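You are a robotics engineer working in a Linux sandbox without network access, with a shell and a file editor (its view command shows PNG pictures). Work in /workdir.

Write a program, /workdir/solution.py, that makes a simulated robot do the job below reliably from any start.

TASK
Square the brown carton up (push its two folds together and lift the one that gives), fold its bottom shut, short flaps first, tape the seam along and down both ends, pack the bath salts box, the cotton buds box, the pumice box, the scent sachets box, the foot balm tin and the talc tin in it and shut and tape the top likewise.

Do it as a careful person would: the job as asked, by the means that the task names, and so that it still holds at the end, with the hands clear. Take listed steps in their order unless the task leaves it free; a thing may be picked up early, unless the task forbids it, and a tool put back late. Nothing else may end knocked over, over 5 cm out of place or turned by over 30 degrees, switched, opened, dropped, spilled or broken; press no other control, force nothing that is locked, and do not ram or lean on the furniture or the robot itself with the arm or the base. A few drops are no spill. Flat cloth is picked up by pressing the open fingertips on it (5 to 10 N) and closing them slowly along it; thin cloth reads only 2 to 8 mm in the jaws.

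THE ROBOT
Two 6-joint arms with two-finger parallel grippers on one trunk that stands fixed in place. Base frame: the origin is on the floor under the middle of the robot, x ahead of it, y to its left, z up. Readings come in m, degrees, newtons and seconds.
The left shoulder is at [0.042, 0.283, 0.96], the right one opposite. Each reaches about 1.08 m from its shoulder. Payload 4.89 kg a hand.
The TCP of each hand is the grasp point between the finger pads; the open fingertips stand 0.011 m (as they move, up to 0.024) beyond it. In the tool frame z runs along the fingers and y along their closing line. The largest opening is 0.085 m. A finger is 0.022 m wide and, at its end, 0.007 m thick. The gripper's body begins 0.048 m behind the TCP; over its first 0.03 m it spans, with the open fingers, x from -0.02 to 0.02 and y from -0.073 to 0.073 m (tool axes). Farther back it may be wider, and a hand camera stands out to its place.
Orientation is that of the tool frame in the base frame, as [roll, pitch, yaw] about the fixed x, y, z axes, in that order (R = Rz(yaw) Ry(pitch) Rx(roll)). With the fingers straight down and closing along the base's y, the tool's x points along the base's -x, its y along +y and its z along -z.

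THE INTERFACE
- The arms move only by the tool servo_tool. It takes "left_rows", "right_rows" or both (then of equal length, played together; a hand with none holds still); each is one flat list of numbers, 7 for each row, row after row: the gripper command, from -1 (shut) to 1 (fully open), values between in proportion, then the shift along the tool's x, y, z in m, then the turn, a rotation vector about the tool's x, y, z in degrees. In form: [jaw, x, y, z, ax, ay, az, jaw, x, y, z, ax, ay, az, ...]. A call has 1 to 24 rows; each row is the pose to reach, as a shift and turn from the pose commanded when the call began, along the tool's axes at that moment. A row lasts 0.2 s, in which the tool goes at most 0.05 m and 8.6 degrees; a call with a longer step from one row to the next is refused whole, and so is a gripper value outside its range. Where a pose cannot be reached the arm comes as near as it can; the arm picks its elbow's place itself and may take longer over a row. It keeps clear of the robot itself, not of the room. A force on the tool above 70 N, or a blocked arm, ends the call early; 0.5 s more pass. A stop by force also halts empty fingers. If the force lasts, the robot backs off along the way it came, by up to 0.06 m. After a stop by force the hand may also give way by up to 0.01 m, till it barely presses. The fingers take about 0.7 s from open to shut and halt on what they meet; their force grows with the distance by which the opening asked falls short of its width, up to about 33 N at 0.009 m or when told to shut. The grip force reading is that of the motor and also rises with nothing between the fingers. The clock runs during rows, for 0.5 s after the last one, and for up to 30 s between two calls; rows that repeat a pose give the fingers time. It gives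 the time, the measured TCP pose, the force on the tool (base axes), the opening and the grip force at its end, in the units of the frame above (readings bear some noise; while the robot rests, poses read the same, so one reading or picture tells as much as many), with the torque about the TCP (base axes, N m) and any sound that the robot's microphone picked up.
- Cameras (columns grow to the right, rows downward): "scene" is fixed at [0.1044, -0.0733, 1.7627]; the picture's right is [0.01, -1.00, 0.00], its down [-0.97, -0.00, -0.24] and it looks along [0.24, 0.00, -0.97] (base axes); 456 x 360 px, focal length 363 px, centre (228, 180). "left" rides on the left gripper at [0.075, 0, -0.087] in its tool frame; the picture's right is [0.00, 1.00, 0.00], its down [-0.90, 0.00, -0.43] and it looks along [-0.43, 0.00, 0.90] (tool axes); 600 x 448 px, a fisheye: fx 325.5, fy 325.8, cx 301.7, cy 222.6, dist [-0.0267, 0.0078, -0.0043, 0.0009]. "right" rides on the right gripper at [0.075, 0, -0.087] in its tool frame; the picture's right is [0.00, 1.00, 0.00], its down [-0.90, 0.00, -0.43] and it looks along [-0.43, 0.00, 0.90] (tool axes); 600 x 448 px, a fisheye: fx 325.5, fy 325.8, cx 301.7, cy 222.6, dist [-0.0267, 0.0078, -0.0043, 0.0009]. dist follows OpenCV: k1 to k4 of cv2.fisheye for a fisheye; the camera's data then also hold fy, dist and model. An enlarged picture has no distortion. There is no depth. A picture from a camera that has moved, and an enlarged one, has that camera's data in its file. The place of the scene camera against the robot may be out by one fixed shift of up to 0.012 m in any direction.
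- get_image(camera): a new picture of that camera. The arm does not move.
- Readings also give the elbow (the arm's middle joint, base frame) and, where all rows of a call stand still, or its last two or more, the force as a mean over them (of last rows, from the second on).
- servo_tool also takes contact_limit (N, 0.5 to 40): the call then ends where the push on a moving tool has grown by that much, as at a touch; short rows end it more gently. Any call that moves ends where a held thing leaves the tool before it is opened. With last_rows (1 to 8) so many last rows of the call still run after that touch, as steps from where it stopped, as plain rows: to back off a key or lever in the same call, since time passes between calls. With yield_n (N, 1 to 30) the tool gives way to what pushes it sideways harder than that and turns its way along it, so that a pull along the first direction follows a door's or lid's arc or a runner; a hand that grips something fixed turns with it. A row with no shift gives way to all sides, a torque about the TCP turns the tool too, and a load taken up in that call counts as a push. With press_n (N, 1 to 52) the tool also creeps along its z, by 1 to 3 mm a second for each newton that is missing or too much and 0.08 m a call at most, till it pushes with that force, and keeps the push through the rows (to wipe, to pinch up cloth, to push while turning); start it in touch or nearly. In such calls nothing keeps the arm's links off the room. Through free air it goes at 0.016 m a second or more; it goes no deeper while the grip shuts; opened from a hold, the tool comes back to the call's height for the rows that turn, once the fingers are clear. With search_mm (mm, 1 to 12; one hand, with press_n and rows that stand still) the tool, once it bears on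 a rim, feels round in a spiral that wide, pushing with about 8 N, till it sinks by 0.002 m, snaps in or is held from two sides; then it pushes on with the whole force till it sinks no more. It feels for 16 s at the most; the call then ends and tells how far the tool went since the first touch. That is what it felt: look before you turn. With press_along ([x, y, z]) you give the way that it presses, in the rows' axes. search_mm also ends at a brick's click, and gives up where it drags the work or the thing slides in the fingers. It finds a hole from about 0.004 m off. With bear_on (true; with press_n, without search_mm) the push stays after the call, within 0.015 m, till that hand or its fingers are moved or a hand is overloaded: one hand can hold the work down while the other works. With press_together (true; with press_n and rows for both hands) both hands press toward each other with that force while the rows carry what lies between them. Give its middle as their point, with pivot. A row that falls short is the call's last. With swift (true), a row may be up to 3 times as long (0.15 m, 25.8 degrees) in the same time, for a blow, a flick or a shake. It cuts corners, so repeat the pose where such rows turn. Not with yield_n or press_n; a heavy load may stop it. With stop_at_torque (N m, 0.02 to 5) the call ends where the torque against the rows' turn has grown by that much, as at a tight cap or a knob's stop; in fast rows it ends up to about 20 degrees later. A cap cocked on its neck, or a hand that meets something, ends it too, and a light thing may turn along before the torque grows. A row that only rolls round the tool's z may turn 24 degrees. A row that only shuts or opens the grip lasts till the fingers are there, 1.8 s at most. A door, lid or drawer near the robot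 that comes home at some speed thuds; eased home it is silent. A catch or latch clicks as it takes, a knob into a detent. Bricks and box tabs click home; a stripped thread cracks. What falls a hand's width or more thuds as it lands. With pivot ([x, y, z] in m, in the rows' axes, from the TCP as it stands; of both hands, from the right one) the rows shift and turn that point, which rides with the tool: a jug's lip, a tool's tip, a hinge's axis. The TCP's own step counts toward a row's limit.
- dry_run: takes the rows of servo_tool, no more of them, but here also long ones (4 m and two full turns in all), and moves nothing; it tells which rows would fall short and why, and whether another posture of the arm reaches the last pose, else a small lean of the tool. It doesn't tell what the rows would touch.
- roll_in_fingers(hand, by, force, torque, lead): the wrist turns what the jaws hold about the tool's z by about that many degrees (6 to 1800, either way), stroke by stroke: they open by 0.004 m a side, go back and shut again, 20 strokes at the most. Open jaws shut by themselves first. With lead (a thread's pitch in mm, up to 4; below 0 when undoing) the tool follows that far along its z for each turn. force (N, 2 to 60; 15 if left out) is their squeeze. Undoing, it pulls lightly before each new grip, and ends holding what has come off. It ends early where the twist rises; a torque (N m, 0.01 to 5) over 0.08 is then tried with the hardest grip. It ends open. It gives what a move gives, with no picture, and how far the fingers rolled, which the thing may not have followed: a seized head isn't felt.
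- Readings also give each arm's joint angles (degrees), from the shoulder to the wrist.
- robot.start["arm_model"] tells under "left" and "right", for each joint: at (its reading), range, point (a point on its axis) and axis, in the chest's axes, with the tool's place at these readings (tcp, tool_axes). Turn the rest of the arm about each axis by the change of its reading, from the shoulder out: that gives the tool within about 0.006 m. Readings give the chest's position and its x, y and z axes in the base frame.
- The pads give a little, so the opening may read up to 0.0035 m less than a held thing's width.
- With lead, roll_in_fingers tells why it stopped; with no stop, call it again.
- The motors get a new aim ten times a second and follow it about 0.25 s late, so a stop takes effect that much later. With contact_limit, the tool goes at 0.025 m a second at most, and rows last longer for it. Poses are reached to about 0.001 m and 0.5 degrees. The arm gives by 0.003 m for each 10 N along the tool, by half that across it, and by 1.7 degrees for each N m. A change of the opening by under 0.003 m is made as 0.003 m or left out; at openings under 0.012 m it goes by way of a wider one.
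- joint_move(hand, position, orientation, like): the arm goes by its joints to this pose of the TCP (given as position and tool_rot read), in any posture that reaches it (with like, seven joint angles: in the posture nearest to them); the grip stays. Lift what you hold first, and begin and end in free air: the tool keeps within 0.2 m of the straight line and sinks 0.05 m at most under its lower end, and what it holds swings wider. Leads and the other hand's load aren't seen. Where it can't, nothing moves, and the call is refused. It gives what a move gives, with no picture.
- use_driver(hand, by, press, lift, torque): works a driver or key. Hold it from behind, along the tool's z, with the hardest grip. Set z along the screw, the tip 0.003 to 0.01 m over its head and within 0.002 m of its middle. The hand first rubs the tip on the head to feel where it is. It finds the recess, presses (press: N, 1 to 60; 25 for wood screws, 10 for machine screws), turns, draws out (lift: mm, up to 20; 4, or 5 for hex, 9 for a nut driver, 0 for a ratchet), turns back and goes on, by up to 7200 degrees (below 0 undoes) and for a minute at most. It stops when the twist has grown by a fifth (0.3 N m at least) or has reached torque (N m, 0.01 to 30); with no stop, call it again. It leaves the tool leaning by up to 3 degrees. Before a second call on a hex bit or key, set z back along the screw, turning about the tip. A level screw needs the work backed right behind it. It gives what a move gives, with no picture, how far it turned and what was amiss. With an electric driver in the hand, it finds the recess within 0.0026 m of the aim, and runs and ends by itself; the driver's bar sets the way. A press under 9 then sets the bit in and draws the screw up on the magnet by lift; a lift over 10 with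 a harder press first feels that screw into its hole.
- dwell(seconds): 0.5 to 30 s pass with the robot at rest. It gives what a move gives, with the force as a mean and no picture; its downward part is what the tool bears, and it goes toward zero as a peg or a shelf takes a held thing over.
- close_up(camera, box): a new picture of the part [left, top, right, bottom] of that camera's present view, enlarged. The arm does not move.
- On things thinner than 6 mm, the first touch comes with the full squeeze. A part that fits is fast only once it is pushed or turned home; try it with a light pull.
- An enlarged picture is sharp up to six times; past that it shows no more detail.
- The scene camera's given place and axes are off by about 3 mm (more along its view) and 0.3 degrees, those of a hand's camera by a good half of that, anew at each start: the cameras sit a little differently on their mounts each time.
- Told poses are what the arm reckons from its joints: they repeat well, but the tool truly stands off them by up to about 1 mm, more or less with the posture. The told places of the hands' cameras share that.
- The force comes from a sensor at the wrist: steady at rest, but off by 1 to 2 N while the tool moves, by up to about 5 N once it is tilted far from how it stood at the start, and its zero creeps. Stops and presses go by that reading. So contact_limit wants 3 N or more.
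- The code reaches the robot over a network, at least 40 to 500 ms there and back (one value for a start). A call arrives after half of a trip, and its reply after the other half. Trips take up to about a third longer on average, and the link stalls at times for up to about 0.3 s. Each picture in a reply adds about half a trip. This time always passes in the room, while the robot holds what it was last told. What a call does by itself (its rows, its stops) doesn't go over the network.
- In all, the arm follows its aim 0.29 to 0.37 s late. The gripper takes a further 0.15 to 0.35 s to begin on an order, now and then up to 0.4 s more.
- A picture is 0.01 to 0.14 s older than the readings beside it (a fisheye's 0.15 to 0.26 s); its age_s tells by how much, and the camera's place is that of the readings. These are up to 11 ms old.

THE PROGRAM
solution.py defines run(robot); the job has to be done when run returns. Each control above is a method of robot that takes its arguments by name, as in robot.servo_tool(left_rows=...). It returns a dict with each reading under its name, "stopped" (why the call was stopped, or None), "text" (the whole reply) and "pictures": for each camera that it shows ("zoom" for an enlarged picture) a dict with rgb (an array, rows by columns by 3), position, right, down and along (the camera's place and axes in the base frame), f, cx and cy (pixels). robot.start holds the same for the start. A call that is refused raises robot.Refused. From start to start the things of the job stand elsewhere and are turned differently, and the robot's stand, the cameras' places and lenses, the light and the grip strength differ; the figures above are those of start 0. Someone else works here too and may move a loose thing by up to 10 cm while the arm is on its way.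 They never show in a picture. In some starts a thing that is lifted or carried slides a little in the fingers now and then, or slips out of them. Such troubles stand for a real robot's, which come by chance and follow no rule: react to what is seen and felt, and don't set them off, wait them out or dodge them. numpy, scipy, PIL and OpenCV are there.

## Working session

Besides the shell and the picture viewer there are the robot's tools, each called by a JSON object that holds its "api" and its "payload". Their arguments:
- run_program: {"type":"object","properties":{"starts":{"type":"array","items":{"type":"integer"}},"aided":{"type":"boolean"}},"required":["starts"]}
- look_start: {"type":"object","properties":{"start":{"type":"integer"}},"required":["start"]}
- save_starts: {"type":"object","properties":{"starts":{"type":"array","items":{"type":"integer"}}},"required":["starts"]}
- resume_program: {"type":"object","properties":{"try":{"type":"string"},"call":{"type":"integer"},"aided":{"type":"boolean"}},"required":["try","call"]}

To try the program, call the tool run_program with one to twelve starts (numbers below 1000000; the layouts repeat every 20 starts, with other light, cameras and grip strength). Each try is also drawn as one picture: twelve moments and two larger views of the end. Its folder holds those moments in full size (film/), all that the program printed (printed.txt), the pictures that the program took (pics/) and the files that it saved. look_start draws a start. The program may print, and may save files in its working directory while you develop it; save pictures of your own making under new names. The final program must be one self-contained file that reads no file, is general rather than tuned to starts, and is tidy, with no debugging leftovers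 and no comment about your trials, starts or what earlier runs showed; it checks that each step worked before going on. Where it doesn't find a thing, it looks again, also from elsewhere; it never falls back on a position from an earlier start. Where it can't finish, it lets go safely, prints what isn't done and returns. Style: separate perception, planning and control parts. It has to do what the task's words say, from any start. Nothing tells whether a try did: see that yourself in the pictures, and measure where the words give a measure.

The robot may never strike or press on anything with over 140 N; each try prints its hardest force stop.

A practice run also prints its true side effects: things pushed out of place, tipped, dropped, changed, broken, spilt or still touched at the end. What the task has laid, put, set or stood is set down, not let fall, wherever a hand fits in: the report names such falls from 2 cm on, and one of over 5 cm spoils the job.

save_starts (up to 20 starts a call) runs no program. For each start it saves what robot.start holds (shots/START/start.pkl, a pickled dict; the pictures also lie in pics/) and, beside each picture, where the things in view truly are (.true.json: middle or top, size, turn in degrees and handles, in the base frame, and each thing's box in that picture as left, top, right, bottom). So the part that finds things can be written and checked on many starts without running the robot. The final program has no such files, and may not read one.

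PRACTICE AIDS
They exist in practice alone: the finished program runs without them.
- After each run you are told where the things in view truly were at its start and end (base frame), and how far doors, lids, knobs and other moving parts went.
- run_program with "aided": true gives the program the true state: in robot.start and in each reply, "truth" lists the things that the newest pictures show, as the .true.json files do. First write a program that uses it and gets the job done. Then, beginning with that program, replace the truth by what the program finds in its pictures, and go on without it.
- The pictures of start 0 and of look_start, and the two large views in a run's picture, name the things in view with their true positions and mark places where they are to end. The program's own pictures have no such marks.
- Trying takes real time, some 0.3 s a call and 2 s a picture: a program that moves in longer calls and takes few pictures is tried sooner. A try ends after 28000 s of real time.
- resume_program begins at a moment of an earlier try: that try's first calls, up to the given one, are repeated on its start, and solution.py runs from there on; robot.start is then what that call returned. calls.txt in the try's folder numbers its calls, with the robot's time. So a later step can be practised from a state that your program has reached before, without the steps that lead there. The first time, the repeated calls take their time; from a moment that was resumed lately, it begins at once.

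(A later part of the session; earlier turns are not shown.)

```bash
cd /workdir; ls runs/058_start91 runs/058_start91/pics; cat runs/058_start91/printed.txt; cat runs/058_start91/calls.txt; wc -l src/*.py
```

```text
runs/058_start91:
calls.txt
film
film.png
pics
printed.txt
solution.py

runs/058_start91/pics:
000_left.json
000_left.png
000_right.json
000_right.png
000_scene.json
000_scene.png
004_scene.json
004_scene.png
006_left.json
006_left.png
007_right.json
007_right.png
011_left.json
011_left.png
012_right.json
012_right.png
015_left.json
015_left.png
016_right.json
016_right.png
018_left.json
018_left.png
019_right.json
019_right.png
023_left.json
023_left.png
024_right.json
024_right.png
027_left.json
027_left.png
028_right.json
028_right.png
031_left.json
031_left.png
032_right.json
032_right.png
036_left.json
036_left.png
037_right.json
037_right.png
041_left.json
041_left.png
042_right.json
042_right.png
047_scene.json
047_scene.png
049_left.json
049_left.png
050_right.json
050_right.png
054_left.json
054_left.png
055_right.json
055_right.png
058_left.json
058_left.png
059_right.json
059_right.png
061_left.json
061_left.png
062_right.json
062_right.png
066_left.json
066_left.png
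067_right.json
067_right.png
070_left.json
070_left.png
071_right.json
071_right.png
073_left.json
073_left.png
074_right.json
074_right.png
079_left.json
079_left.png
080_right.json
080_right.png
084_left.json
084_left.png
085_right.json
085_right.png
090_scene.json
090_scene.png
092_left.json
092_left.png
093_right.json
093_right.png
096_left.json
096_left.png
097_right.json
097_right.png
099_left.json
099_left.png
100_right.json
100_right.png
103_left.json
103_left.png
104_right.json
104_right.png
106_left.json
106_left.png
107_right.json
107_right.png
110_left.json
110_left.png
111_right.json
111_right.png
113_left.json
113_left.png
114_right.json
114_right.png
116_left.json
116_left.png
117_right.json
117_right.png
120_left.json
120_left.png
121_right.json
121_right.png
124_scene.json
124_scene.png
126_left.json
126_left.png
127_right.json
127_right.png
131_left.json
131_left.png
132_right.json
132_right.png
134_left.json
134_left.png
135_right.json
135_right.png
137_left.json
137_left.png
138_right.json
138_right.png
142_left.json
142_left.png
143_right.json
143_right.png
145_left.json
145_left.png
146_right.json
146_right.png
149_left.json
149_left.png
150_right.json
150_right.png
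153_left.json
153_left.png
154_right.json
154_right.png
158_left.json
158_left.png
159_right.json
159_right.png
Stopped: the flat carton is not to be seen. Not done: find the things; square the carton up; turn its bottom up; fold the bottom's short flaps; fold the bottom's long flaps; tape the bottom; put the tape gun back; turn the carton upright; pack the goods; fold the top's short flaps; fold the top's long flaps; tape the top.
Not packed: bath salts box, cotton buds box, pumice box, scent sachets box, foot balm tin, talc tin.
1 1.6 s servo_tool
2 5.9 s servo_tool
3 6.1 s get_image
4 10.5 s servo_tool
5 10.8 s get_image
6 11.1 s get_image
7 16.3 s servo_tool
8 18.6 s servo_tool
9 18.8 s get_image
10 19.1 s get_image
11 23.3 s servo_tool
12 23.6 s get_image
13 23.8 s get_image
14 27.8 s servo_tool
15 28.0 s get_image
16 28.3 s get_image
17 33.5 s servo_tool
18 35.0 s servo_tool
19 35.2 s get_image
20 35.5 s get_image
21 41.4 s servo_tool
22 41.6 s get_image
23 41.9 s get_image
24 46.5 s servo_tool
25 46.7 s get_image
26 47.0 s get_image
27 52.1 s servo_tool
28 54.4 s servo_tool
29 54.6 s get_image
30 54.9 s get_image
31 60.3 s servo_tool
32 62.2 s servo_tool
33 62.4 s get_image
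34 62.7 s get_image
35 64.7 s servo_tool
36 69.8 s servo_tool
37 71.9 s servo_tool
38 72.1 s get_image
39 76.4 s servo_tool
40 76.5 s get_image
41 76.9 s get_image
42 82.2 s servo_tool
43 84.2 s servo_tool
44 84.4 s get_image
45 84.7 s get_image
46 89.0 s servo_tool
47 89.2 s get_image
48 89.5 s get_image
49 93.4 s servo_tool
50 93.6 s get_image
51 94.0 s get_image
52 99.0 s servo_tool
53 100.6 s servo_tool
54 100.8 s get_image
55 101.1 s get_image
56 106.9 s servo_tool
57 107.1 s get_image
58 107.4 s get_image
59 112.0 s servo_tool
60 112.2 s get_image
61 112.5 s get_image
62 117.6 s servo_tool
63 119.9 s servo_tool
64 120.1 s get_image
65 120.4 s get_image
66 125.8 s servo_tool
67 127.7 s servo_tool
68 127.9 s get_image
69 128.2 s get_image
70 130.2 s servo_tool
71 135.4 s servo_tool
72 137.8 s servo_tool
73 138.1 s get_image
74 142.4 s servo_tool
75 142.7 s get_image
76 142.9 s get_image
77 148.0 s servo_tool
78 148.3 s get_image
79 148.6 s get_image
80 152.9 s servo_tool
81 153.1 s get_image
82 153.4 s get_image
83 157.9 s servo_tool
84 158.0 s get_image
85 158.3 s get_image
86 163.5 s servo_tool
87 163.7 s get_image
88 164.0 s get_image
89 169.3 s servo_tool
90 169.7 s get_image
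91 170.0 s get_image
92 173.6 s servo_tool
93 173.8 s get_image
94 174.1 s get_image
95 176.8 s servo_tool
96 177.0 s get_image
97 177.3 s get_image
98 181.1 s servo_tool
99 181.3 s get_image
100 181.6 s get_image
101 183.6 s servo_tool
102 189.7 s servo_tool
103 189.9 s get_image
104 194.2 s servo_tool
105 194.4 s get_image
106 194.7 s get_image
107 199.8 s servo_tool
108 202.1 s servo_tool
109 202.4 s get_image
110 202.7 s get_image
111 207.1 s servo_tool
112 207.3 s get_image
113 207.7 s get_image
114 211.9 s servo_tool
115 212.1 s get_image
116 212.4 s get_image
117 217.5 s servo_tool
118 219.0 s servo_tool
119 219.2 s get_image
120 219.5 s get_image
121 225.3 s servo_tool
122 225.5 s get_image
123 225.8 s get_image
124 230.5 s servo_tool
125 230.7 s get_image
126 231.1 s get_image
127 236.1 s servo_tool
128 238.5 s servo_tool
129 238.7 s get_image
130 238.9 s get_image
131 244.3 s servo_tool
132 246.2 s servo_tool
133 246.4 s get_image
134 246.7 s get_image
135 252.3 s servo_tool
    96 src/s1_geom.py
   154 src/s2_things.py
   325 src/s3_see.py
   170 src/s4_arm.py
   399 src/s5_moves.py
   293 src/s6_plan.py
   188 src/s7_rig.py
   718 src/s8_job.py
  2343 total
```

```bash
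cd /workdir; cat src/s3_see.py
```

```text
# ======================================================================================
# Perception
# ======================================================================================

CHROMA = np.array([[1, 0], [-0.5, 0.866], [-0.5, -0.866]], np.float32)
COARSE = np.array([0.04, 0.025, 0.012])     # how far edges are sought, round by round
FINE = np.array([0.012, 0.006, 0.004, 0.004])
Found = namedtuple("Found", "thing support merit")    # support: the share of its outline that the pictures bear out
SURE, CERTAIN = 0.62, 0.78      # support from which a thing counts as found where it is sought, and where not


class View:
    """A picture with its camera. What the arms hide in it reads as NaN."""

    def __init__(self, picture, balls=np.zeros((0, 4)), board=None):
        self.origin = np.array(picture["position"], float)
        axes = np.column_stack([picture[axis] for axis in ("right", "down", "along")])
        self.axes = Rotation.from_matrix(axes).as_matrix()
        self.focal = np.array([picture["f"], picture.get("fy", picture["f"])])
        self.centre = np.array([picture["cx"], picture["cy"]]) - 0.5
        self.warp = picture["dist"] if picture.get("model") == "fisheye" else None
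        self.rgb = cv2.GaussianBlur(np.float32(picture["rgb"]), (0, 0), 0.7)
        self.tint, self.grey, self.cache = np.zeros(2, np.float32), 130.0, {}
        hidden = np.uint8(self.rgb.max(-1) < 12) | self.cover(self.rims(balls))
        self.rgb[cv2.dilate(hidden, np.ones((5, 5), np.uint8)) > 0] = np.nan
        if board is not None:
            self.balance(board)

    def project(self, points):
        local = (points - self.origin) @ self.axes
        if self.warp is None:
            return self.centre + self.focal * local[..., :2] / np.maximum(local[..., 2:], 0.01)
        aside = np.linalg.norm(local[..., :2], axis=-1, keepdims=True) + 1e-9
        angle = np.minimum(np.arctan2(aside, local[..., 2:]), 1.9)
        angle = angle * (1 + sum(k * angle ** (2 * power + 2) for power, k in enumerate(self.warp)))
        return self.centre + self.focal * angle * local[..., :2] / aside

    def rims(self, balls):
        """The outlines of those balls that lie before the camera, as rings of directions."""
        away = balls[:, :3] - self.origin
        distance = np.linalg.norm(away, axis=-1)
        before = (distance > balls[:, 3] + 0.01) & (away @ self.axes[:, 2] > 0.1 * distance)
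        ahead, spread = unit(away[before])[:, None], (balls[:, 3] / distance)[before, None, None]
        first, angles = unit(np.cross(ahead, (0.3, 0.9, 0.1))), np.arange(0, 360, 30)[:, None]
        ring = first * cos(angles) + np.cross(ahead, first) * sin(angles)
        return self.origin + ahead * np.sqrt(1 - spread ** 2) + ring * spread

    def cover(self, polygons):
        mask = np.zeros(self.rgb.shape[:2], np.uint8)
        for polygon in np.int32(np.clip(self.project(polygons), -3000, 3000) * 16):
            cv2.fillPoly(mask, [polygon], 1, shift=4)
        return mask

    def without(self, faces):
        """A copy that leaves out the parts of the picture that show some known faces."""
        view = copy(self)
        hidden = cv2.dilate(self.cover(outline(faces).reshape(len(faces), -1, 3)), np.ones((7, 7), np.uint8))
        view.rgb, view.cache = np.where(hidden[..., None], np.float32(np.nan), self.rgb), {}
        return view

    def balance(self, board):
        """Take the grey board as the measure of the light's colour and strength."""
        colours = self.colours(apply(board, grid(BOARD_HALF - 0.01, 0.015))).reshape(-1, 3)
        colours = colours[np.linalg.norm(np.nan_to_num(chroma(colours), nan=1), axis=-1) < 0.08]
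        if len(colours) > 30:
            self.tint, self.grey = np.median(chroma(colours), 0), np.median(colours)
            self.cache.clear()

    def colours(self, points):
        return sample(self.rgb, self.project(points))

    def likeness(self, colour):
        """An image of how much each pixel is of a colour, from 0 to 1; gloss may turn it white."""
        if colour not in self.cache:
            if colour.hue is None:
                value = 1.6 - self.rgb.mean(-1) / 140
            else:
                toward_hue = np.float32(turned(Z, colour.hue)[:2, :2])
                along, off = np.moveaxis((chroma(self.rgb) - self.tint) @ toward_hue, -1, 0)
                value = (along - np.abs(off) * colour.strict) / colour.depth
            if colour.glossy:
                white = np.clip((self.rgb.min(-1) - self.grey - 25) / max(215 - self.grey, 40), 0, 1)
                value = np.maximum(value, 0) + white
            self.cache[colour] = np.float32(np.clip(value, 0, 1))
        return self.cache[colour]

    def edges(self, points, colour, reach):
        """Seek the thing's edge across the outline of a model, given as points round each face.

        Gives which points were used, their normals in metres for each pixel, and the gaps (NaN: no edge).
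        """
        pixels = self.project(points)
        normals = unit(np.gradient(pixels, axis=2)[..., ::-1] * (1, -1) + 1e-9).reshape(-1, 2)
        pixels, mask = pixels.reshape(-1, 2), np.float32(self.cover(points.reshape(len(points), -1, 3)))
        sides = sample(mask, pixels - 2.5 * normals) - sample(mask, pixels + 2.5 * normals)
        image = self.likeness(colour)
        used = np.flatnonzero((np.abs(np.nan_to_num(sides)) > 0.9) & np.isfinite(sample(image, pixels)))
        if not len(used):
            return used, np.zeros((0, 2)), np.zeros(0)
        normals = normals[used] * np.sign(sides[used])[:, None]
        scale = np.linalg.norm(points.reshape(-1, 3)[used] - self.origin, axis=-1)[:, None] / self.focal[0]
        shares = np.linspace(-1, 1, 41)
        places = pixels[used, None] + (shares * reach / scale)[..., None] * normals[:, None]
        width = (np.maximum(1.5, reach / scale / 20) * normals)[:, None]
        drops = np.max([np.nan_to_num(sample(each, places - width) - sample(each, places + width))
                        for each in (image, self.likeness(colour._replace(glossy=False)))], 0)
        best = np.argmax(drops * (1 - 0.4 * np.abs(shares)), -1)
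        strong = drops[np.arange(len(used)), best] > 0.2
        return used, normals * scale, np.where(strong, shares[best] * reach, np.nan)


def chroma(rgb):
    return rgb @ CHROMA / (rgb.sum(-1, keepdims=True) + 12)


def sample(image, pixels):
    """An image's values at some places; NaN outside of it."""
    places = np.float32(pixels).reshape(-1, pixels.shape[-2], 2)
    values = cv2.remap(image, places, None, cv2.INTER_LINEAR, borderValue=(np.nan,) * 3)
    return values.reshape(pixels.shape[:-1] + image.shape[2:])


def grid(half, step):
    """Points on a level rectangle round the origin."""
    xs, ys = np.meshgrid(*(np.arange(-reach, reach + 1e-6, step) for reach in half), indexing="ij")
    return np.stack([xs, ys, 0 * xs], -1)


def fit(views, faces_at, values, colour, reaches):
    """Move a model onto the edges in some pictures. Its values are x, y and any number of angles."""
    values = np.array(values, float)
    steps = np.diag([0.001, 0.001] + [0.5] * (len(values) - 2))
    for reach in reaches:
        points = outline(faces_at(values))
        nudged = np.array([outline(faces_at(values + step)).reshape(-1, 3) for step in steps])
        lengths = np.linalg.norm(np.gradient(points, axis=2), axis=-1).ravel()
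        parts = []
        for view in views:
            used, normals, gaps = view.edges(points, colour, reach)
            motion = view.project(nudged[:, used]) - view.project(points.reshape(-1, 3)[used])
            parts.append(np.column_stack([lengths[used], gaps, (motion * normals).sum(-1).T]))
        parts = np.concatenate(parts)
        in_view, parts = parts[:, 0].sum(), parts[np.isfinite(parts[:, 1])]
        weights, gaps, slopes = parts[:, 0], parts[:, 1], parts[:, 2:]
        change, left = np.zeros(len(values)), 0 * gaps
        for _ in range(4):
            weighted = slopes * (weights / (1 + (4 * left / reach) ** 2))[:, None]
            change = np.linalg.solve(weighted.T @ slopes + 2e-9 * np.eye(len(values)), weighted.T @ gaps)
            left = gaps - slopes @ change
        values += change @ steps
    met = weights[np.abs(left) < 0.0018 + 0.3 * reach].sum()
    return Found(values, met / (in_view + 0.03), met - (in_view - met) / 2)


def best_of(first, *others, lead=0.0):
    """The find with the most merit; the first is given a lead."""
    return max([first._replace(merit=first.merit + lead), *others], key=lambda found: found.merit)


def best_fit(views, faces_at, starts, colour):
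    """Fit roughly from each of the starts, then finely from the best of them."""
    if len(starts) > 1:
        reaches = np.minimum(COARSE, np.linalg.norm(np.ptp(faces_at(starts[0]), axis=(0, 1))) / 6)
        rough = [fit(views, faces_at, start, colour, reaches) for start in starts]
        starts = [found.thing for found in sorted(rough, key=lambda found: -found.merit)[:4]]
    return best_of(*(fit(views, faces_at, start, colour, FINE) for start in starts))


def find_rigid(views, faces, colour, frames):
    """Find a rigid thing, beginning at some likely frames in which it rests alike."""
    rest = np.linalg.inv(placed(*frames[0][:2, 3], 0, yaw_of(frames[0]))) @ frames[0]

    def frame_at(values):
        return placed(values[0], values[1], 0, values[2]) @ rest

    starts = [(*frame[:2, 3], yaw_of(frame @ np.linalg.inv(rest))) for frame in frames]
    found = best_fit(views, lambda values: apply(frame_at(values), faces), starts, colour)
    return found._replace(thing=frame_at(found.thing))


def densest(views, colour, area, half, size, count=1):
    """The places in a level area where the pictures show most of a colour over a patch of some size."""
    points = apply(area, grid(half, size / 12))
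    seen = np.array([sample(view.likeness(colour._replace(glossy=False)), view.project(points)) for view in views])
    steepness = np.isfinite(seen) * np.array([unit(view.origin - points)[..., 2] ** 4 for view in views])
    share = np.nansum(seen * steepness, 0) / (steepness.sum(0) + 0.1)
    share, places = cv2.blur(np.float32(share), (12, 12), borderType=cv2.BORDER_CONSTANT), []
    for _ in range(count):
        places.append(points[np.unravel_index(np.argmax(share), share.shape)])
        share[np.linalg.norm(points - places[-1], axis=-1) < size / 2] = 0
    return places


def around(frame, alongs=(0,), acrosses=(0,), yaws=(0,)):
    """A frame, shifted and turned in all combinations."""
    return [frame @ placed(x, y, 0, yaw) for x, y, yaw in product(alongs, acrosses, yaws)]


def search_flat(views, area, half):
    """The flat carton in a level area, not yet knowing which fold gives."""
    place, = densest(views, BROWN, area, half, 0.22)
    return find_rigid(views, FLAT_FACES, BROWN, around(pose(place), (-0.04, 0.04), (-0.04, 0.04), range(0, 180, 30)))


def giving_fold_ahead(views, flat):
    """Turn the flat carton's frame so that the slots between the upper flaps lie at its +x."""
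    def darkness(x):
        points = [[(x + shift, side * y, 3 * CARD) for y in np.linspace(0.062, 0.118, 12)]
                  for shift in np.linspace(-0.012, 0.012, 25) for side in (1, -1)]
        lines = np.array([np.nan_to_num(view.colours(apply(flat, points)).mean(-1), nan=np.inf) for view in views])
        lines = np.median(lines, -1).reshape(len(views), -1, 2)
        usual = np.median(lines, 1)
        return np.sum(1 - lines.min(1)[np.isfinite(usual)] / usual[np.isfinite(usual)])

    slot = HALF_LENGTH - HALF_WIDTH
    return flat if darkness(slot) >= darkness(-slot) else flat @ turned(Z, 180)


def find_board(views, flat):
    """The dark board under the flat carton."""
    guess = flat @ turned(Z, 90 if flat[0, 1] > 0 else -90)
    likely = around(guess, (-0.05, 0, 0.05), np.arange(-0.18, 0.19, 0.06), (-12, 0, 12))
    return find_rigid(views, BOARD_FACES, DARK, likely)


def search_resting(views, board, name, rest):
    """The gun or a good in one of its resting poses, on the board or on the table just beside it."""
    faces, colour = rigid_faces(name, rest), RIGID[name].colour
    if name == GUN:
        marks, yaws = [(HANDLE, 0.04, 3)] + [(GUN_ROLL + 0.026 * Z, 0.055, 1)] * int(upright(rest)), range(0, 360, 20)
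    else:
        marks = [(GOODS[name].size[2] * Z, GOODS[name].size[1], 4)]
        yaws = range(0, 180 if upright(rest) else 360, 180 if upright(rest) and GOODS[name].round else 30)
    frames, half = [], BOARD_HALF + (0.09 if name == GUN else 0.04)
    for point, size, count in marks:
        mark = apply(rest, [point])[0]
        places = densest(views, colour, board @ pose((0.025, 0, mark[2])), half, size, count)
        frames += [placed(*place, yaw) @ pose(-mark) @ rest for place in places for yaw in yaws]
    found = find_rigid(views, faces, colour, frames)
    if (np.abs(np.linalg.inv(board) @ found.thing)[:2, 3] < BOARD_HALF + 0.012).all():
        return found
    return find_rigid(views, faces, colour, [pose((TABLE_Z - BOARD_Z) * Z) @ found.thing])


def search(views, board, name, fallen=False):
    """A rigid thing, wherever it lies; with fallen, in any of its resting poses."""
    if name == FLAT:
        return search_flat(views, board, BOARD_HALF)
    proper, *rests = RIGID[name].rests
    found = search_resting(views, board, name, proper)
    others = [search_resting(views, board, name, rest) for rest in rests if fallen and found.support < CERTAIN]
    return max([found] + others, key=lambda each: each.merit * (1.15 if each is found else 1))


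class Gauge:
    """Tells from the left hand's pictures of its handle how the held gun has slid since the first of them."""

    PLACES = np.array([-0.045, -0.06, -0.075, -0.09])      # where the handle's width is read, from the grip
    TOP = GUN_GRIP + 0.013 * Z     # below the rounding of its edges

    def __init__(self, view, gun):
        self.gun = np.linalg.inv(pose(view.origin, view.axes)) @ gun
        self.first = self.readings(view, 0.025, 0.02)

    def colours(self, view, points):
        return np.moveaxis(view.colours(apply(pose(view.origin, view.axes) @ self.gun, self.TOP + points)), -1, 0)

    def border(self, view, start, across, steps, inside, weights=1.0):
        """How far from start a measure of colour drops most."""
        lines = start + steps[:, None] * across + np.linspace(-0.007, 0.007, 15)[:, None, None] * np.cross(Z, across)
        signal = inside(*self.colours(view, lines))
        drop = np.maximum(np.nan_to_num(signal[:, :-16] - signal[:, 16:]), 0).mean(0) * weights
        return np.average(steps[8:-8], weights=np.maximum(drop, 1e-3) ** 6)

    def readings(self, view, likely, spread):
        """Where the handle seems to end, and how near to the camera it seems at some places."""
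        along, across = np.arange(0.008, 0.04, 0.00005), np.arange(0.006, 0.016, 0.00005)
        end = self.border(view, 0 * X, X, along, lambda r, g, b: 0.8 * np.log(b + 6) - np.log(g + 6),
                          1 / (1 + ((along[8:-8] - likely) / spread) ** 2))
        widths = [sum(self.border(view, x * X, side, across, lambda r, g, b: np.maximum(r - 1.15 * g, 0))
                      for side in (Y, -Y)) for x in self.PLACES]
        return np.append(end, np.log(widths) * (np.linalg.inv(self.gun)[2, 3] - 0.008))

    def slide(self, view):
        """The likeliest slide and turn of the gun between the pads."""
        strip = np.arange(-0.02, -0.09, -0.001)[:, None] * X + np.outer((-0.005, 0, 0.005), Y)[:, None]
        red, green, _ = self.colours(view, strip)
        gone = 0.001 * (red < 1.3 * green + 3).all(0).sum()
        if gone > 0.008:
            return pose((0.02 + gone) * X)
        change = self.readings(view, self.first[0], 0.007) - self.first
        effects = np.vstack([(1, 1.3, 0.03), [(0, 1, place) for place in self.PLACES], np.eye(3)])
        spreads = np.array([0.001] + [0.002] * len(self.PLACES) + [0.0015, 0.0015, 0.08])
        along, rise, slope = np.linalg.lstsq(effects / spreads[:, None], np.append(change, (0, 0, 0)) / spreads,
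                                             rcond=None)[0]
        return pose(GUN_GRIP + (along, 0, rise)) @ turned(Y, -np.degrees(slope)) @ pose(-GUN_GRIP)


def tape_seen(views, carton):
    """The shares of the seam and of the upper parts of both end walls whose colour shows tape."""
    def shows(view, point, normal):
        line = apply(carton.mouth(), point + np.outer((-0.01, -0.006, 0.006, 0.01, -0.05, -0.045, 0.045, 0.05), Y))
        middle, sides = np.median(chroma(view.colours(line)).reshape(2, 4, 2), 1)
        facing = unit(view.origin - line[0]) @ carton.mouth()[:3, :3] @ normal
        return facing > 0.25 and np.linalg.norm(middle - sides) > 0.03

    parts = [(np.linspace((-0.1, 0, CARD), (0.1, 0, CARD), 11), Z)]
    parts += [(end * (HALF_LENGTH + CARD) - np.outer(np.linspace(0.01, 0.04, 6), Z), end) for end in (X, -X)]
    return [np.mean([any(shows(view, point, normal) for view in views) for point in points])
            for points, normal in parts]


def find_carton(views, carton, wide=False):
    """The opened carton near where it is thought to be; its skew is sought while no flap holds it."""
    count = 3 if any(carton.top + carton.bottom) else 4

    def carton_at(values):
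        return Carton(*values, *carton[count:])

    shifts = product((-0.1, -0.05, 0, 0.05, 0.1), (-0.1, -0.05, 0, 0.05, 0.1), (-15, 15)) if wide else [(0, 0, 0)] * 2
    starts = [np.add(carton[:count], (*shift, 0)[:count]) for shift in shifts]
    found = best_fit(views, lambda values: carton_at(values).faces(), starts, BROWN)
    return found._replace(thing=carton_at(found.thing))
```

```bash
cd /workdir; cat src/s7_rig.py; cat tmp/pt.py; cat src/s2_things.py
```

```text
# ======================================================================================
# Control: the robot
# ======================================================================================

ROW_SHIFT, ROW_TURN, ROWS_A_CALL = 0.04, 8.0, 24


class Rig:
    """The robot's controls in terms of keys, with its latest readings."""

    def __init__(self, robot):
        self.robot, self.reading = robot, robot.start
        self.loads, self.on_edge = dict.fromkeys(HANDS), False
        self.aim = {hand: Key(self.tool(hand), self.opening(hand)) for hand in HANDS}

    def tool(self, hand):
        axes = Rotation.from_euler("xyz", self.reading[hand + "_tool_rot"], degrees=True).as_matrix()
        return pose(self.reading[hand + "_position"], axes)

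    def joints(self, hand):
        return np.delete(self.reading[hand + "_joint angles"], 2)

    def force(self, hand):
        return np.array(self.reading[hand + "_ft_force"])

    def opening(self, hand):
        return min(self.reading[hand + "_opening"], MOST_OPEN)

    def holds(self, hand):
        return self.reading[hand + "_grasp_force"] > 6 and self.opening(hand) > 0.012

    def arm(self, hand):
        return Arm(hand, self.joints(hand)[None], self.opening(hand), self.loads[hand])

    def free_share(self, hand, shift):
        """How much of a shift a hand can make before its arm comes too near to the other."""
        shares = np.linspace(0, 1, 11)
        tools = np.array([pose(share * shift) for share in shares]) @ self.tool(hand)
        joints = inverse(hand, tools, np.sign(self.joints(hand)[4]))
        gaps = Arm(hand, joints, self.opening(hand), self.loads[hand]).gap(self.arm(OTHER[hand]))
        return shares[np.argmin(np.append(gaps >= min(gaps[0], 0) - 0.002, False)) - 1]

    def settle(self, *hands):
        """Take the poses as read for the commanded ones."""
        for hand in hands:
            self.aim[hand] = Key(self.tool(hand), self.aim[hand].opening)

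    def send(self, rows, **limits):
        """One call. Gives why it ended early, if so."""
        def numbers(start, key):
            return [2 * key.opening / MOST_OPEN - 1, *np.concatenate(difference(start.tool, key.tool))]

        lists = {hand + "_rows": [float(value) for row in rows for value in numbers(self.aim[hand], row[hand])]
                 for hand in rows[0]}
        self.reading = self.robot.servo_tool(**lists, **limits)
        self.aim.update(rows[-1])
        stop = self.reading["stopped"] or ("out of reach" if "hand out of reach" in self.reading["text"] else None)
        if stop:
            self.settle(*HANDS)
        return stop

    def paced(self, rows, step, rest):
        """Fill in rows so that none is longer than step, and add some at rest."""
        state = {hand: self.aim[hand] for hand in HANDS if any(hand in row for row in rows)}
        filled = []
        for row in rows:
            row = {**state, **row}
            count = max(max(np.divide(apart(state[hand].tool, row[hand].tool), (step, ROW_TURN))) for hand in row)
            filled += [{hand: Key(blend(state[hand].tool, row[hand].tool, share), row[hand].opening) for hand in row}
                       for share in np.linspace(0, 1, int(count) + 2)[1:]]
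            state = row
        return filled + [state] * rest

    def play(self, rows, step=ROW_SHIFT, rest=0, touch=None):
        """Go through rows. With touch, end where the hands meet that force, and tell if they did."""
        limits = {"contact_limit": touch} if touch else {}
        waiting = self.paced(rows, step, rest)
        while waiting:
            sent, waiting = waiting[:ROWS_A_CALL], waiting[ROWS_A_CALL:]
            stop = self.send(sent, **limits)
            if not stop:
                continue
            lost = re.search(r"row (\d+) \((\w+) hand\): the held thing left", stop)
            if lost and self.loads[lost[2]] is None:        # a hand that only pressed on something left it
                waiting = self.paced(sent[int(lost[1]) - 1:] + waiting, step, 0)
            elif touch and "changed" in stop:
                return True
            else:
                raise (OutOfReach if "out of reach" in self.reading["text"] else Setback)(stop)
        return False

    def grip(self, hand, opening):
        self.play([{hand: moved(self.aim[hand], opening=opening)}], rest=3)

    def bear(self, hand, force):
        """Press down with a hand and leave it pressing; force is as the wrist reads it."""
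        along = (self.aim[hand].tool[:3, :3].T @ -Z).tolist()
        self.send([{hand: self.aim[hand]}] * 12, press_n=float(force), press_along=along, bear_on=True)
        self.settle(hand)

    def back_off(self, hand, shift):
        """Take a hand out of touch; empty fingers open a little as they go."""
        self.settle(hand)
        opening = min(self.aim[hand].opening + 0.005 * (self.loads[hand] is None), MOST_OPEN)
        loose = moved(self.aim[hand], opening=opening)
        self.play([{hand: loose}] * 2 + [{hand: moved(loose, shift)}], step=0.02, rest=2)
        self.settle(hand)

    def travel(self, goals, boxes, openings=None, board=None):
        """Go through free air to joint angles; a hand that holds something keeps its grip."""
        openings = {hand: key.opening if self.loads[hand] is not None else (openings or {}).get(hand, key.opening)
                    for hand, key in self.aim.items()}
        widths = {hand: max(openings[hand], self.opening(hand)) for hand in HANDS}
        for _ in range(5):
            start = np.array([self.joints(hand) for hand in HANDS])
            goal = np.array([goals.get(hand, self.joints(hand)) for hand in HANDS])
            path = Router(start, goal, widths, self.loads, self.on_edge, boxes, board).route()
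            if self.follow(path, {hand: openings[hand] for hand in goals}):
                return self.settle(*goals)
        raise Setback("the arms do not follow their route")

    def follow(self, path, openings):
        """Run along a path of postures; tell whether the joints kept to it."""
        tools = {hand: forward(hand, path[:, HANDS.index(hand)])[0] for hand in openings}
        marks = [0]
        for index in range(1, len(path)):
            beyond = min(index + 1, len(path) - 1)
            lengths = [np.divide(apart(way[marks[-1]], way[beyond]), (ROW_SHIFT, ROW_TURN)).max()
                       for way in tools.values()]
            if index == beyond or max(lengths + [span(path[marks[-1]], path[beyond]).max() / 0.08]) > 1:
                marks.append(index)
        # A wrist may miss its way through the straight posture, so a call ends soon after that.
        crossed = 3 + np.flatnonzero(np.diff(np.sign(path[marks, :, 4]), axis=0).any(-1))
        for part in (leg[first:first + ROWS_A_CALL - 4] for leg in np.split(marks[1:], crossed)
                     for first in range(0, len(leg), ROWS_A_CALL - 4)):
            rows = [{hand: Key(tools[hand][index], openings[hand]) for hand in tools} for index in part]
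            try:
                self.play(rows, step=1.2 * ROW_SHIFT, rest=2 * (part[-1] == marks[-1]))
            except OutOfReach:
                return False
            if span(path[part[-1]], [self.joints(hand) for hand in HANDS]).max() > 0.09:
                return False
        return True

    def picture(self, camera):
        return self.robot.get_image(camera=camera)["pictures"][camera]

    def view(self, camera, board):
        return View(self.picture(camera), np.concatenate([self.arm(hand).balls[0] for hand in HANDS]), board)


class Roller:
    """Guides the roller of the held gun by feel. Places are given as along, height and slope in a stroke's frame."""

    def __init__(self, rig, frame, in_hand):
        self.rig, self.frame, self.in_hand = rig, frame, in_hand
        self.offset = 0 * Z     # how far the faces lie from where they were thought to be
        self.free = None        # what the wrist reads just off the face

    def go(self, places, push=0 * Z, rest=0, touch=15):
        """Go through places, as far past each as the push takes."""
        rows = within(self.frame @ pose(self.offset), [rolling(self.in_hand, *place, push) for place in places])
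        if self.rig.play(rows, 0.01, rest, touch):
            raise Setback("the roller catches")
        if self.rig.opening("left") > HANDLE_WIDTH + 0.003:
            raise Setback("the gun turns in the fingers")

    def land(self, place, push):
        """Come up to a face, not quite in touch."""
        self.offset = self.offset - 0.006 * unit(push)
        self.go([place], rest=3)
        self.free, self.offset = self.rig.force("left"), self.offset + 0.003 * unit(push)

    def press(self, places, push):
        """Roll along a face, setting the push right at each place."""
        way, force = unit(push), np.linalg.norm(push)
        for place in places:
            for _ in range(8):
                self.go([place], push, rest=3)
                missing = force - (self.free - self.rig.force("left")) @ self.frame[:3, :3] @ way
                pried = self.rig.opening("left") > HANDLE_WIDTH + 0.0007
                if -2 < missing < 1.2 + pried:
                    break
                self.offset = self.offset + way * np.clip(missing * way @ gun_give(place[2]) @ way, -0.003, 0.003)
            else:
                raise Setback("the roller does not meet the carton")


exec(open('tmp/P.py').read())
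import pickle
L=json.load(open('tmp/layouts.json'))
def balls_of(r):
    out=[]
    for h in HANDS:
        a=Arm(h,np.delete(r[h+'_joint angles'],2),r[h+'_opening']); out+= [a.links,a.end]
    return np.concatenate(out)
def draw(view,faces,im=None,col=(0,255,0)):
    if im is None: im=np.nan_to_num(view.rgb[:,:,::-1],nan=60).astype(np.uint8).copy()
    for poly in view.project(outline(faces).reshape(len(faces),-1,3)): cv2.polylines(im,[np.int32(np.clip(poly,-3000,3000)*16)],True,col,1,cv2.LINE_AA,4)
    return im
def loadpic(f):
    d=json.load(open(f[:-4]+'.json')); d['rgb']=cv2.imread(f)[:,:,::-1].copy(); return d
def err(frame,t,sym=180):
    return '%.0f,%.0f,%.1f'%((frame[0,3]-t['centre'][0])*1e3,(frame[1,3]-t['centre'][1])*1e3,(yaw_of(frame)-t['yaw']+sym/2)%sym-sym/2)
# ======================================================================================
# The things
# ======================================================================================

Box = namedtuple("Box", "frame half")
# A colour's depth is the saturation that counts in full.
Colour = namedtuple("Colour", "hue depth glossy strict", defaults=(True, 1.5))
BROWN, RED, DARK = Colour(36, 0.19, False, 1.0), Colour(0, 0.3, False, 2.0), Colour(None, 0, False)

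# The packing board. Its frame has x away from the robot.
TABLE_Z, BOARD_Z = 0.740, 0.748
BOARD_HALF = np.array([0.17, 0.43])

# The carton, measured between its creases. Flat, its frame has the fold that gives at +x.
HALF_LENGTH, HALF_WIDTH, HALF_HEIGHT = 0.11, 0.075, 0.051
FLAP, CARD = 0.076, 0.003
SHORT_DROP = 0.004      # the short flaps hinge this much nearer to the middle than the long ones
SPRING_BACK = 0.57      # a crease keeps this share of its greatest bend
FLAT_HALF = np.array([HALF_LENGTH + HALF_WIDTH, HALF_HEIGHT + FLAP])

# The tape gun lies on its side. Its frame has x from the handle to the head and z up.
GUN_LEVEL = 0.029       # of that frame over the board
GUN_GRIP = np.array([-0.042, -0.0165, 0.0])
GUN_ROLL = np.array([0.036, 0.011, 0.0])
GUN_HUB = GUN_ROLL + 0.026 * Z                 # the red top of the roll
GUN_RIM = np.array([0.036, 0.0645, -0.025])     # the roll's lower edge, on the side away from the roller
GUN_ROLLER, ROLLER_RADIUS = np.array([0.1412, -0.0497, 0.0]), 0.012
HANDLE, HANDLE_HALF = np.array([-0.0895, GUN_GRIP[1], 0.0]), np.array([0.063, 0.0105, 0.017])
HANDLE_WIDTH = 0.022    # as the jaws read it

# The goods, in the order of packing. Their frames lie in the middle of their bases, with x along
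# their lengths. A hand fits into the carton only along its centre line, so they go there in three stacks.
Good = namedtuple("Good", "size round colour stack")
GOODS = {
    "bath salts box": Good(np.array([0.078, 0.050, 0.036]), False, Colour(277, 0.11), 0),
    "cotton buds box": Good(np.array([0.072, 0.046, 0.032]), False, Colour(176, 0.14), 1),
    "pumice box": Good(np.array([0.070, 0.044, 0.028]), False, Colour(33, 0.22), 0),
    "scent sachets box": Good(np.array([0.064, 0.048, 0.030]), False, Colour(352, 0.09), 1),
    "foot balm tin": Good(np.array([0.050, 0.050, 0.030]), True, Colour(118, 0.15), 2),
    "talc tin": Good(np.array([0.044, 0.044, 0.038]), True, Colour(213, 0.15), 2),
}
LID = 0.009     # of a tin, only this much is coloured


class Carton(namedtuple("Carton", "x y yaw skew roll top bottom")):
    """The opened carton: its place, how far it is out of square, and how it is rolled about the seam.

    roll is 0 when upright; top and bottom tell how far the short and the long flaps are folded in.
    """

    def height(self):
        """Height of its middle over the board."""
        if self.roll % 180:
            return CARD + HALF_WIDTH * cos(self.skew)
        under = self.top if self.roll % 360 else self.bottom
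        return HALF_HEIGHT + max(CARD, FLAP * cos(under[1]) - 0.001)

    def frame(self):
        """An upright frame at its middle, with x along the seam toward the right hand's end."""
        return placed(self.x, self.y, BOARD_Z + self.height(), self.yaw)

    def mouth(self):
        """The same frame, raised to the creases of the upper long flaps."""
        return self.frame() @ pose(HALF_HEIGHT * Z)

    @classmethod
    def lying(cls, flat, roll, skew):
        """The carton on its side, opened from the frame in which it lay flat."""
        x, y, _ = apply(flat, [HALF_WIDTH * (1 - sin(skew)) * X])[0]
        return cls(x, y, yaw_of(flat) + 90 - roll, skew, roll, (0, 0), (0, 0))

    def flat(self):
        """The frame in which it would lie if it were pressed flat again."""
        return placed(self.x, self.y, BOARD_Z, self.yaw - 90 + self.roll) @ pose(HALF_WIDTH * (sin(self.skew) - 1) * X)

    def upper(self):
        return self.bottom if self.roll % 360 else self.top

    def folded(self, short, long):
        return self._replace(**{"bottom" if self.roll % 360 else "top": (short, long)})

    def faces(self):
        across = turned(Z, self.skew)[:3, 1]
        ends, sides = (HALF_LENGTH + 0.002) * X, (HALF_WIDTH + 0.002) * across
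        faces = []
        for kind, middle, half, out in ((0, ends, sides, np.cross(across, Z)), (1, sides, ends, Y)):
            height = HALF_HEIGHT + 0.002 - (0 if kind else SHORT_DROP)
            for side in (1, -1):
                creases = [(side * middle + up * height, up, flaps[kind])
                           for up, flaps in ((-Z, self.bottom), (Z, self.top))]
                bottom, top = ((crease, crease + FLAP * (up * cos(angle) - side * out * sin(angle)))
                               for crease, up, angle in creases)
                faces += [(a - half, a + half, b + half, b - half) for a, b in (bottom, top, (bottom[0], top[0]))]
        return apply(self.frame() @ turned(X, self.roll), faces)

    def box(self):
        return bounds(self.frame(), self.faces())


def bounds(frame, faces):
    """The least box along the axes of a frame that holds some faces."""
    points = apply(np.linalg.inv(frame), faces.reshape(-1, 3))
    return Box(frame @ pose((points.max(0) + points.min(0)) / 2), np.ptp(points, axis=0) / 2)


def prism(middle, half, height, sides=4):
    """The faces of an upright block, or with more sides of a drum, that stands on middle."""
    angles = (np.arange(sides) + 0.5) * 360 / sides
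    ring = np.column_stack([cos(angles) * half[0], sin(angles) * half[1], 0 * angles]) / cos(180 / sides)
    following, up = np.roll(ring, 1, 0), height * Z
    return middle + np.concatenate([np.stack([ring, following, following + up, ring + up], 1),
                                    np.stack([ring, following, 0 * ring, 0 * ring], 1) + up])


# The rigid things: the faces by which each is seen, their colour, blocks that hold all of it, and the
# poses over the board in which it can come to rest, the proper one first.
Rigid = namedtuple("Rigid", "faces colour blocks rests")
FLAT, GUN = "flat carton", "tape gun"
BOARD_FACES = prism(0 * Z, BOARD_HALF, 0.0)
FLAT_FACES = prism(0 * Z, FLAT_HALF, 3 * CARD)
HANDLE_FACES = prism(HANDLE - HANDLE_HALF[2] * Z, HANDLE_HALF, 2 * HANDLE_HALF[2])
GUN_RED_FACES = np.concatenate([HANDLE_FACES, prism(GUN_HUB, (0.037, 0.037), 0.0, 14)])
GUN_BLOCKS = [prism(np.array([x, y, -GUN_LEVEL]), half, 2 * GUN_LEVEL) for x, y, *half in
              ((-0.088, -0.0165, 0.066, 0.013), (0.033, 0.011, 0.057, 0.054), (0.122, -0.026, 0.032, 0.037))]
# It rests on its side, or on the roll with the handle up or down.
GUN_RESTS = [pose(height * Z) @ turned(Y, pitch) @ turned(X, roll) for height, pitch, roll in
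             ((GUN_LEVEL, 0, 0), (0.087, 48.6, -90), (0.0485, -20.5, -90), (0.044, -25, -90))]


def rigid_good(good):
    def faces(depth):
        return prism((good.size[2] - depth) * Z, good.size / 2, depth, 14 if good.round else 4)

    rests = [pose(), pose(good.size[1] / 2 * Z) @ turned(X, 90), pose(good.size[0] / 2 * Z) @ turned(Y, 90)]
    return Rigid(faces(LID if good.round else good.size[2]), good.colour, [faces(good.size[2])], rests[:3 - good.round])


RIGID = {FLAT: Rigid(FLAT_FACES, BROWN, [FLAT_FACES], [pose()]), GUN: Rigid(GUN_RED_FACES, RED, GUN_BLOCKS, GUN_RESTS),
         **{name: rigid_good(good) for name, good in GOODS.items()}}


def upright(frame):
    return frame[2, 2] > 0.9


def rigid_faces(name, frame):
    """Of a gun that stands on edge, only the handle shows from all sides."""
    return HANDLE_FACES if name == GUN and not upright(frame) else RIGID[name].faces


def rigid_boxes(name, frame):
    return [bounds(frame, apply(frame, block)) for block in RIGID[name].blocks]
```

```bash
cd /workdir; python3 -c "
from PIL import Image
import glob
fs=['004_scene','006_left','007_right','011_left','012_right','015_left']
W=Image.new('RGB',(1800,896))
for i,f in enumerate(fs):
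    W.paste(Image.open('runs/058_start91/pics/'+f+'.png'),((i%3)*600,(i//3)*448))
W.save('tmp/m2.png')
"
```

```text
(no output)
```

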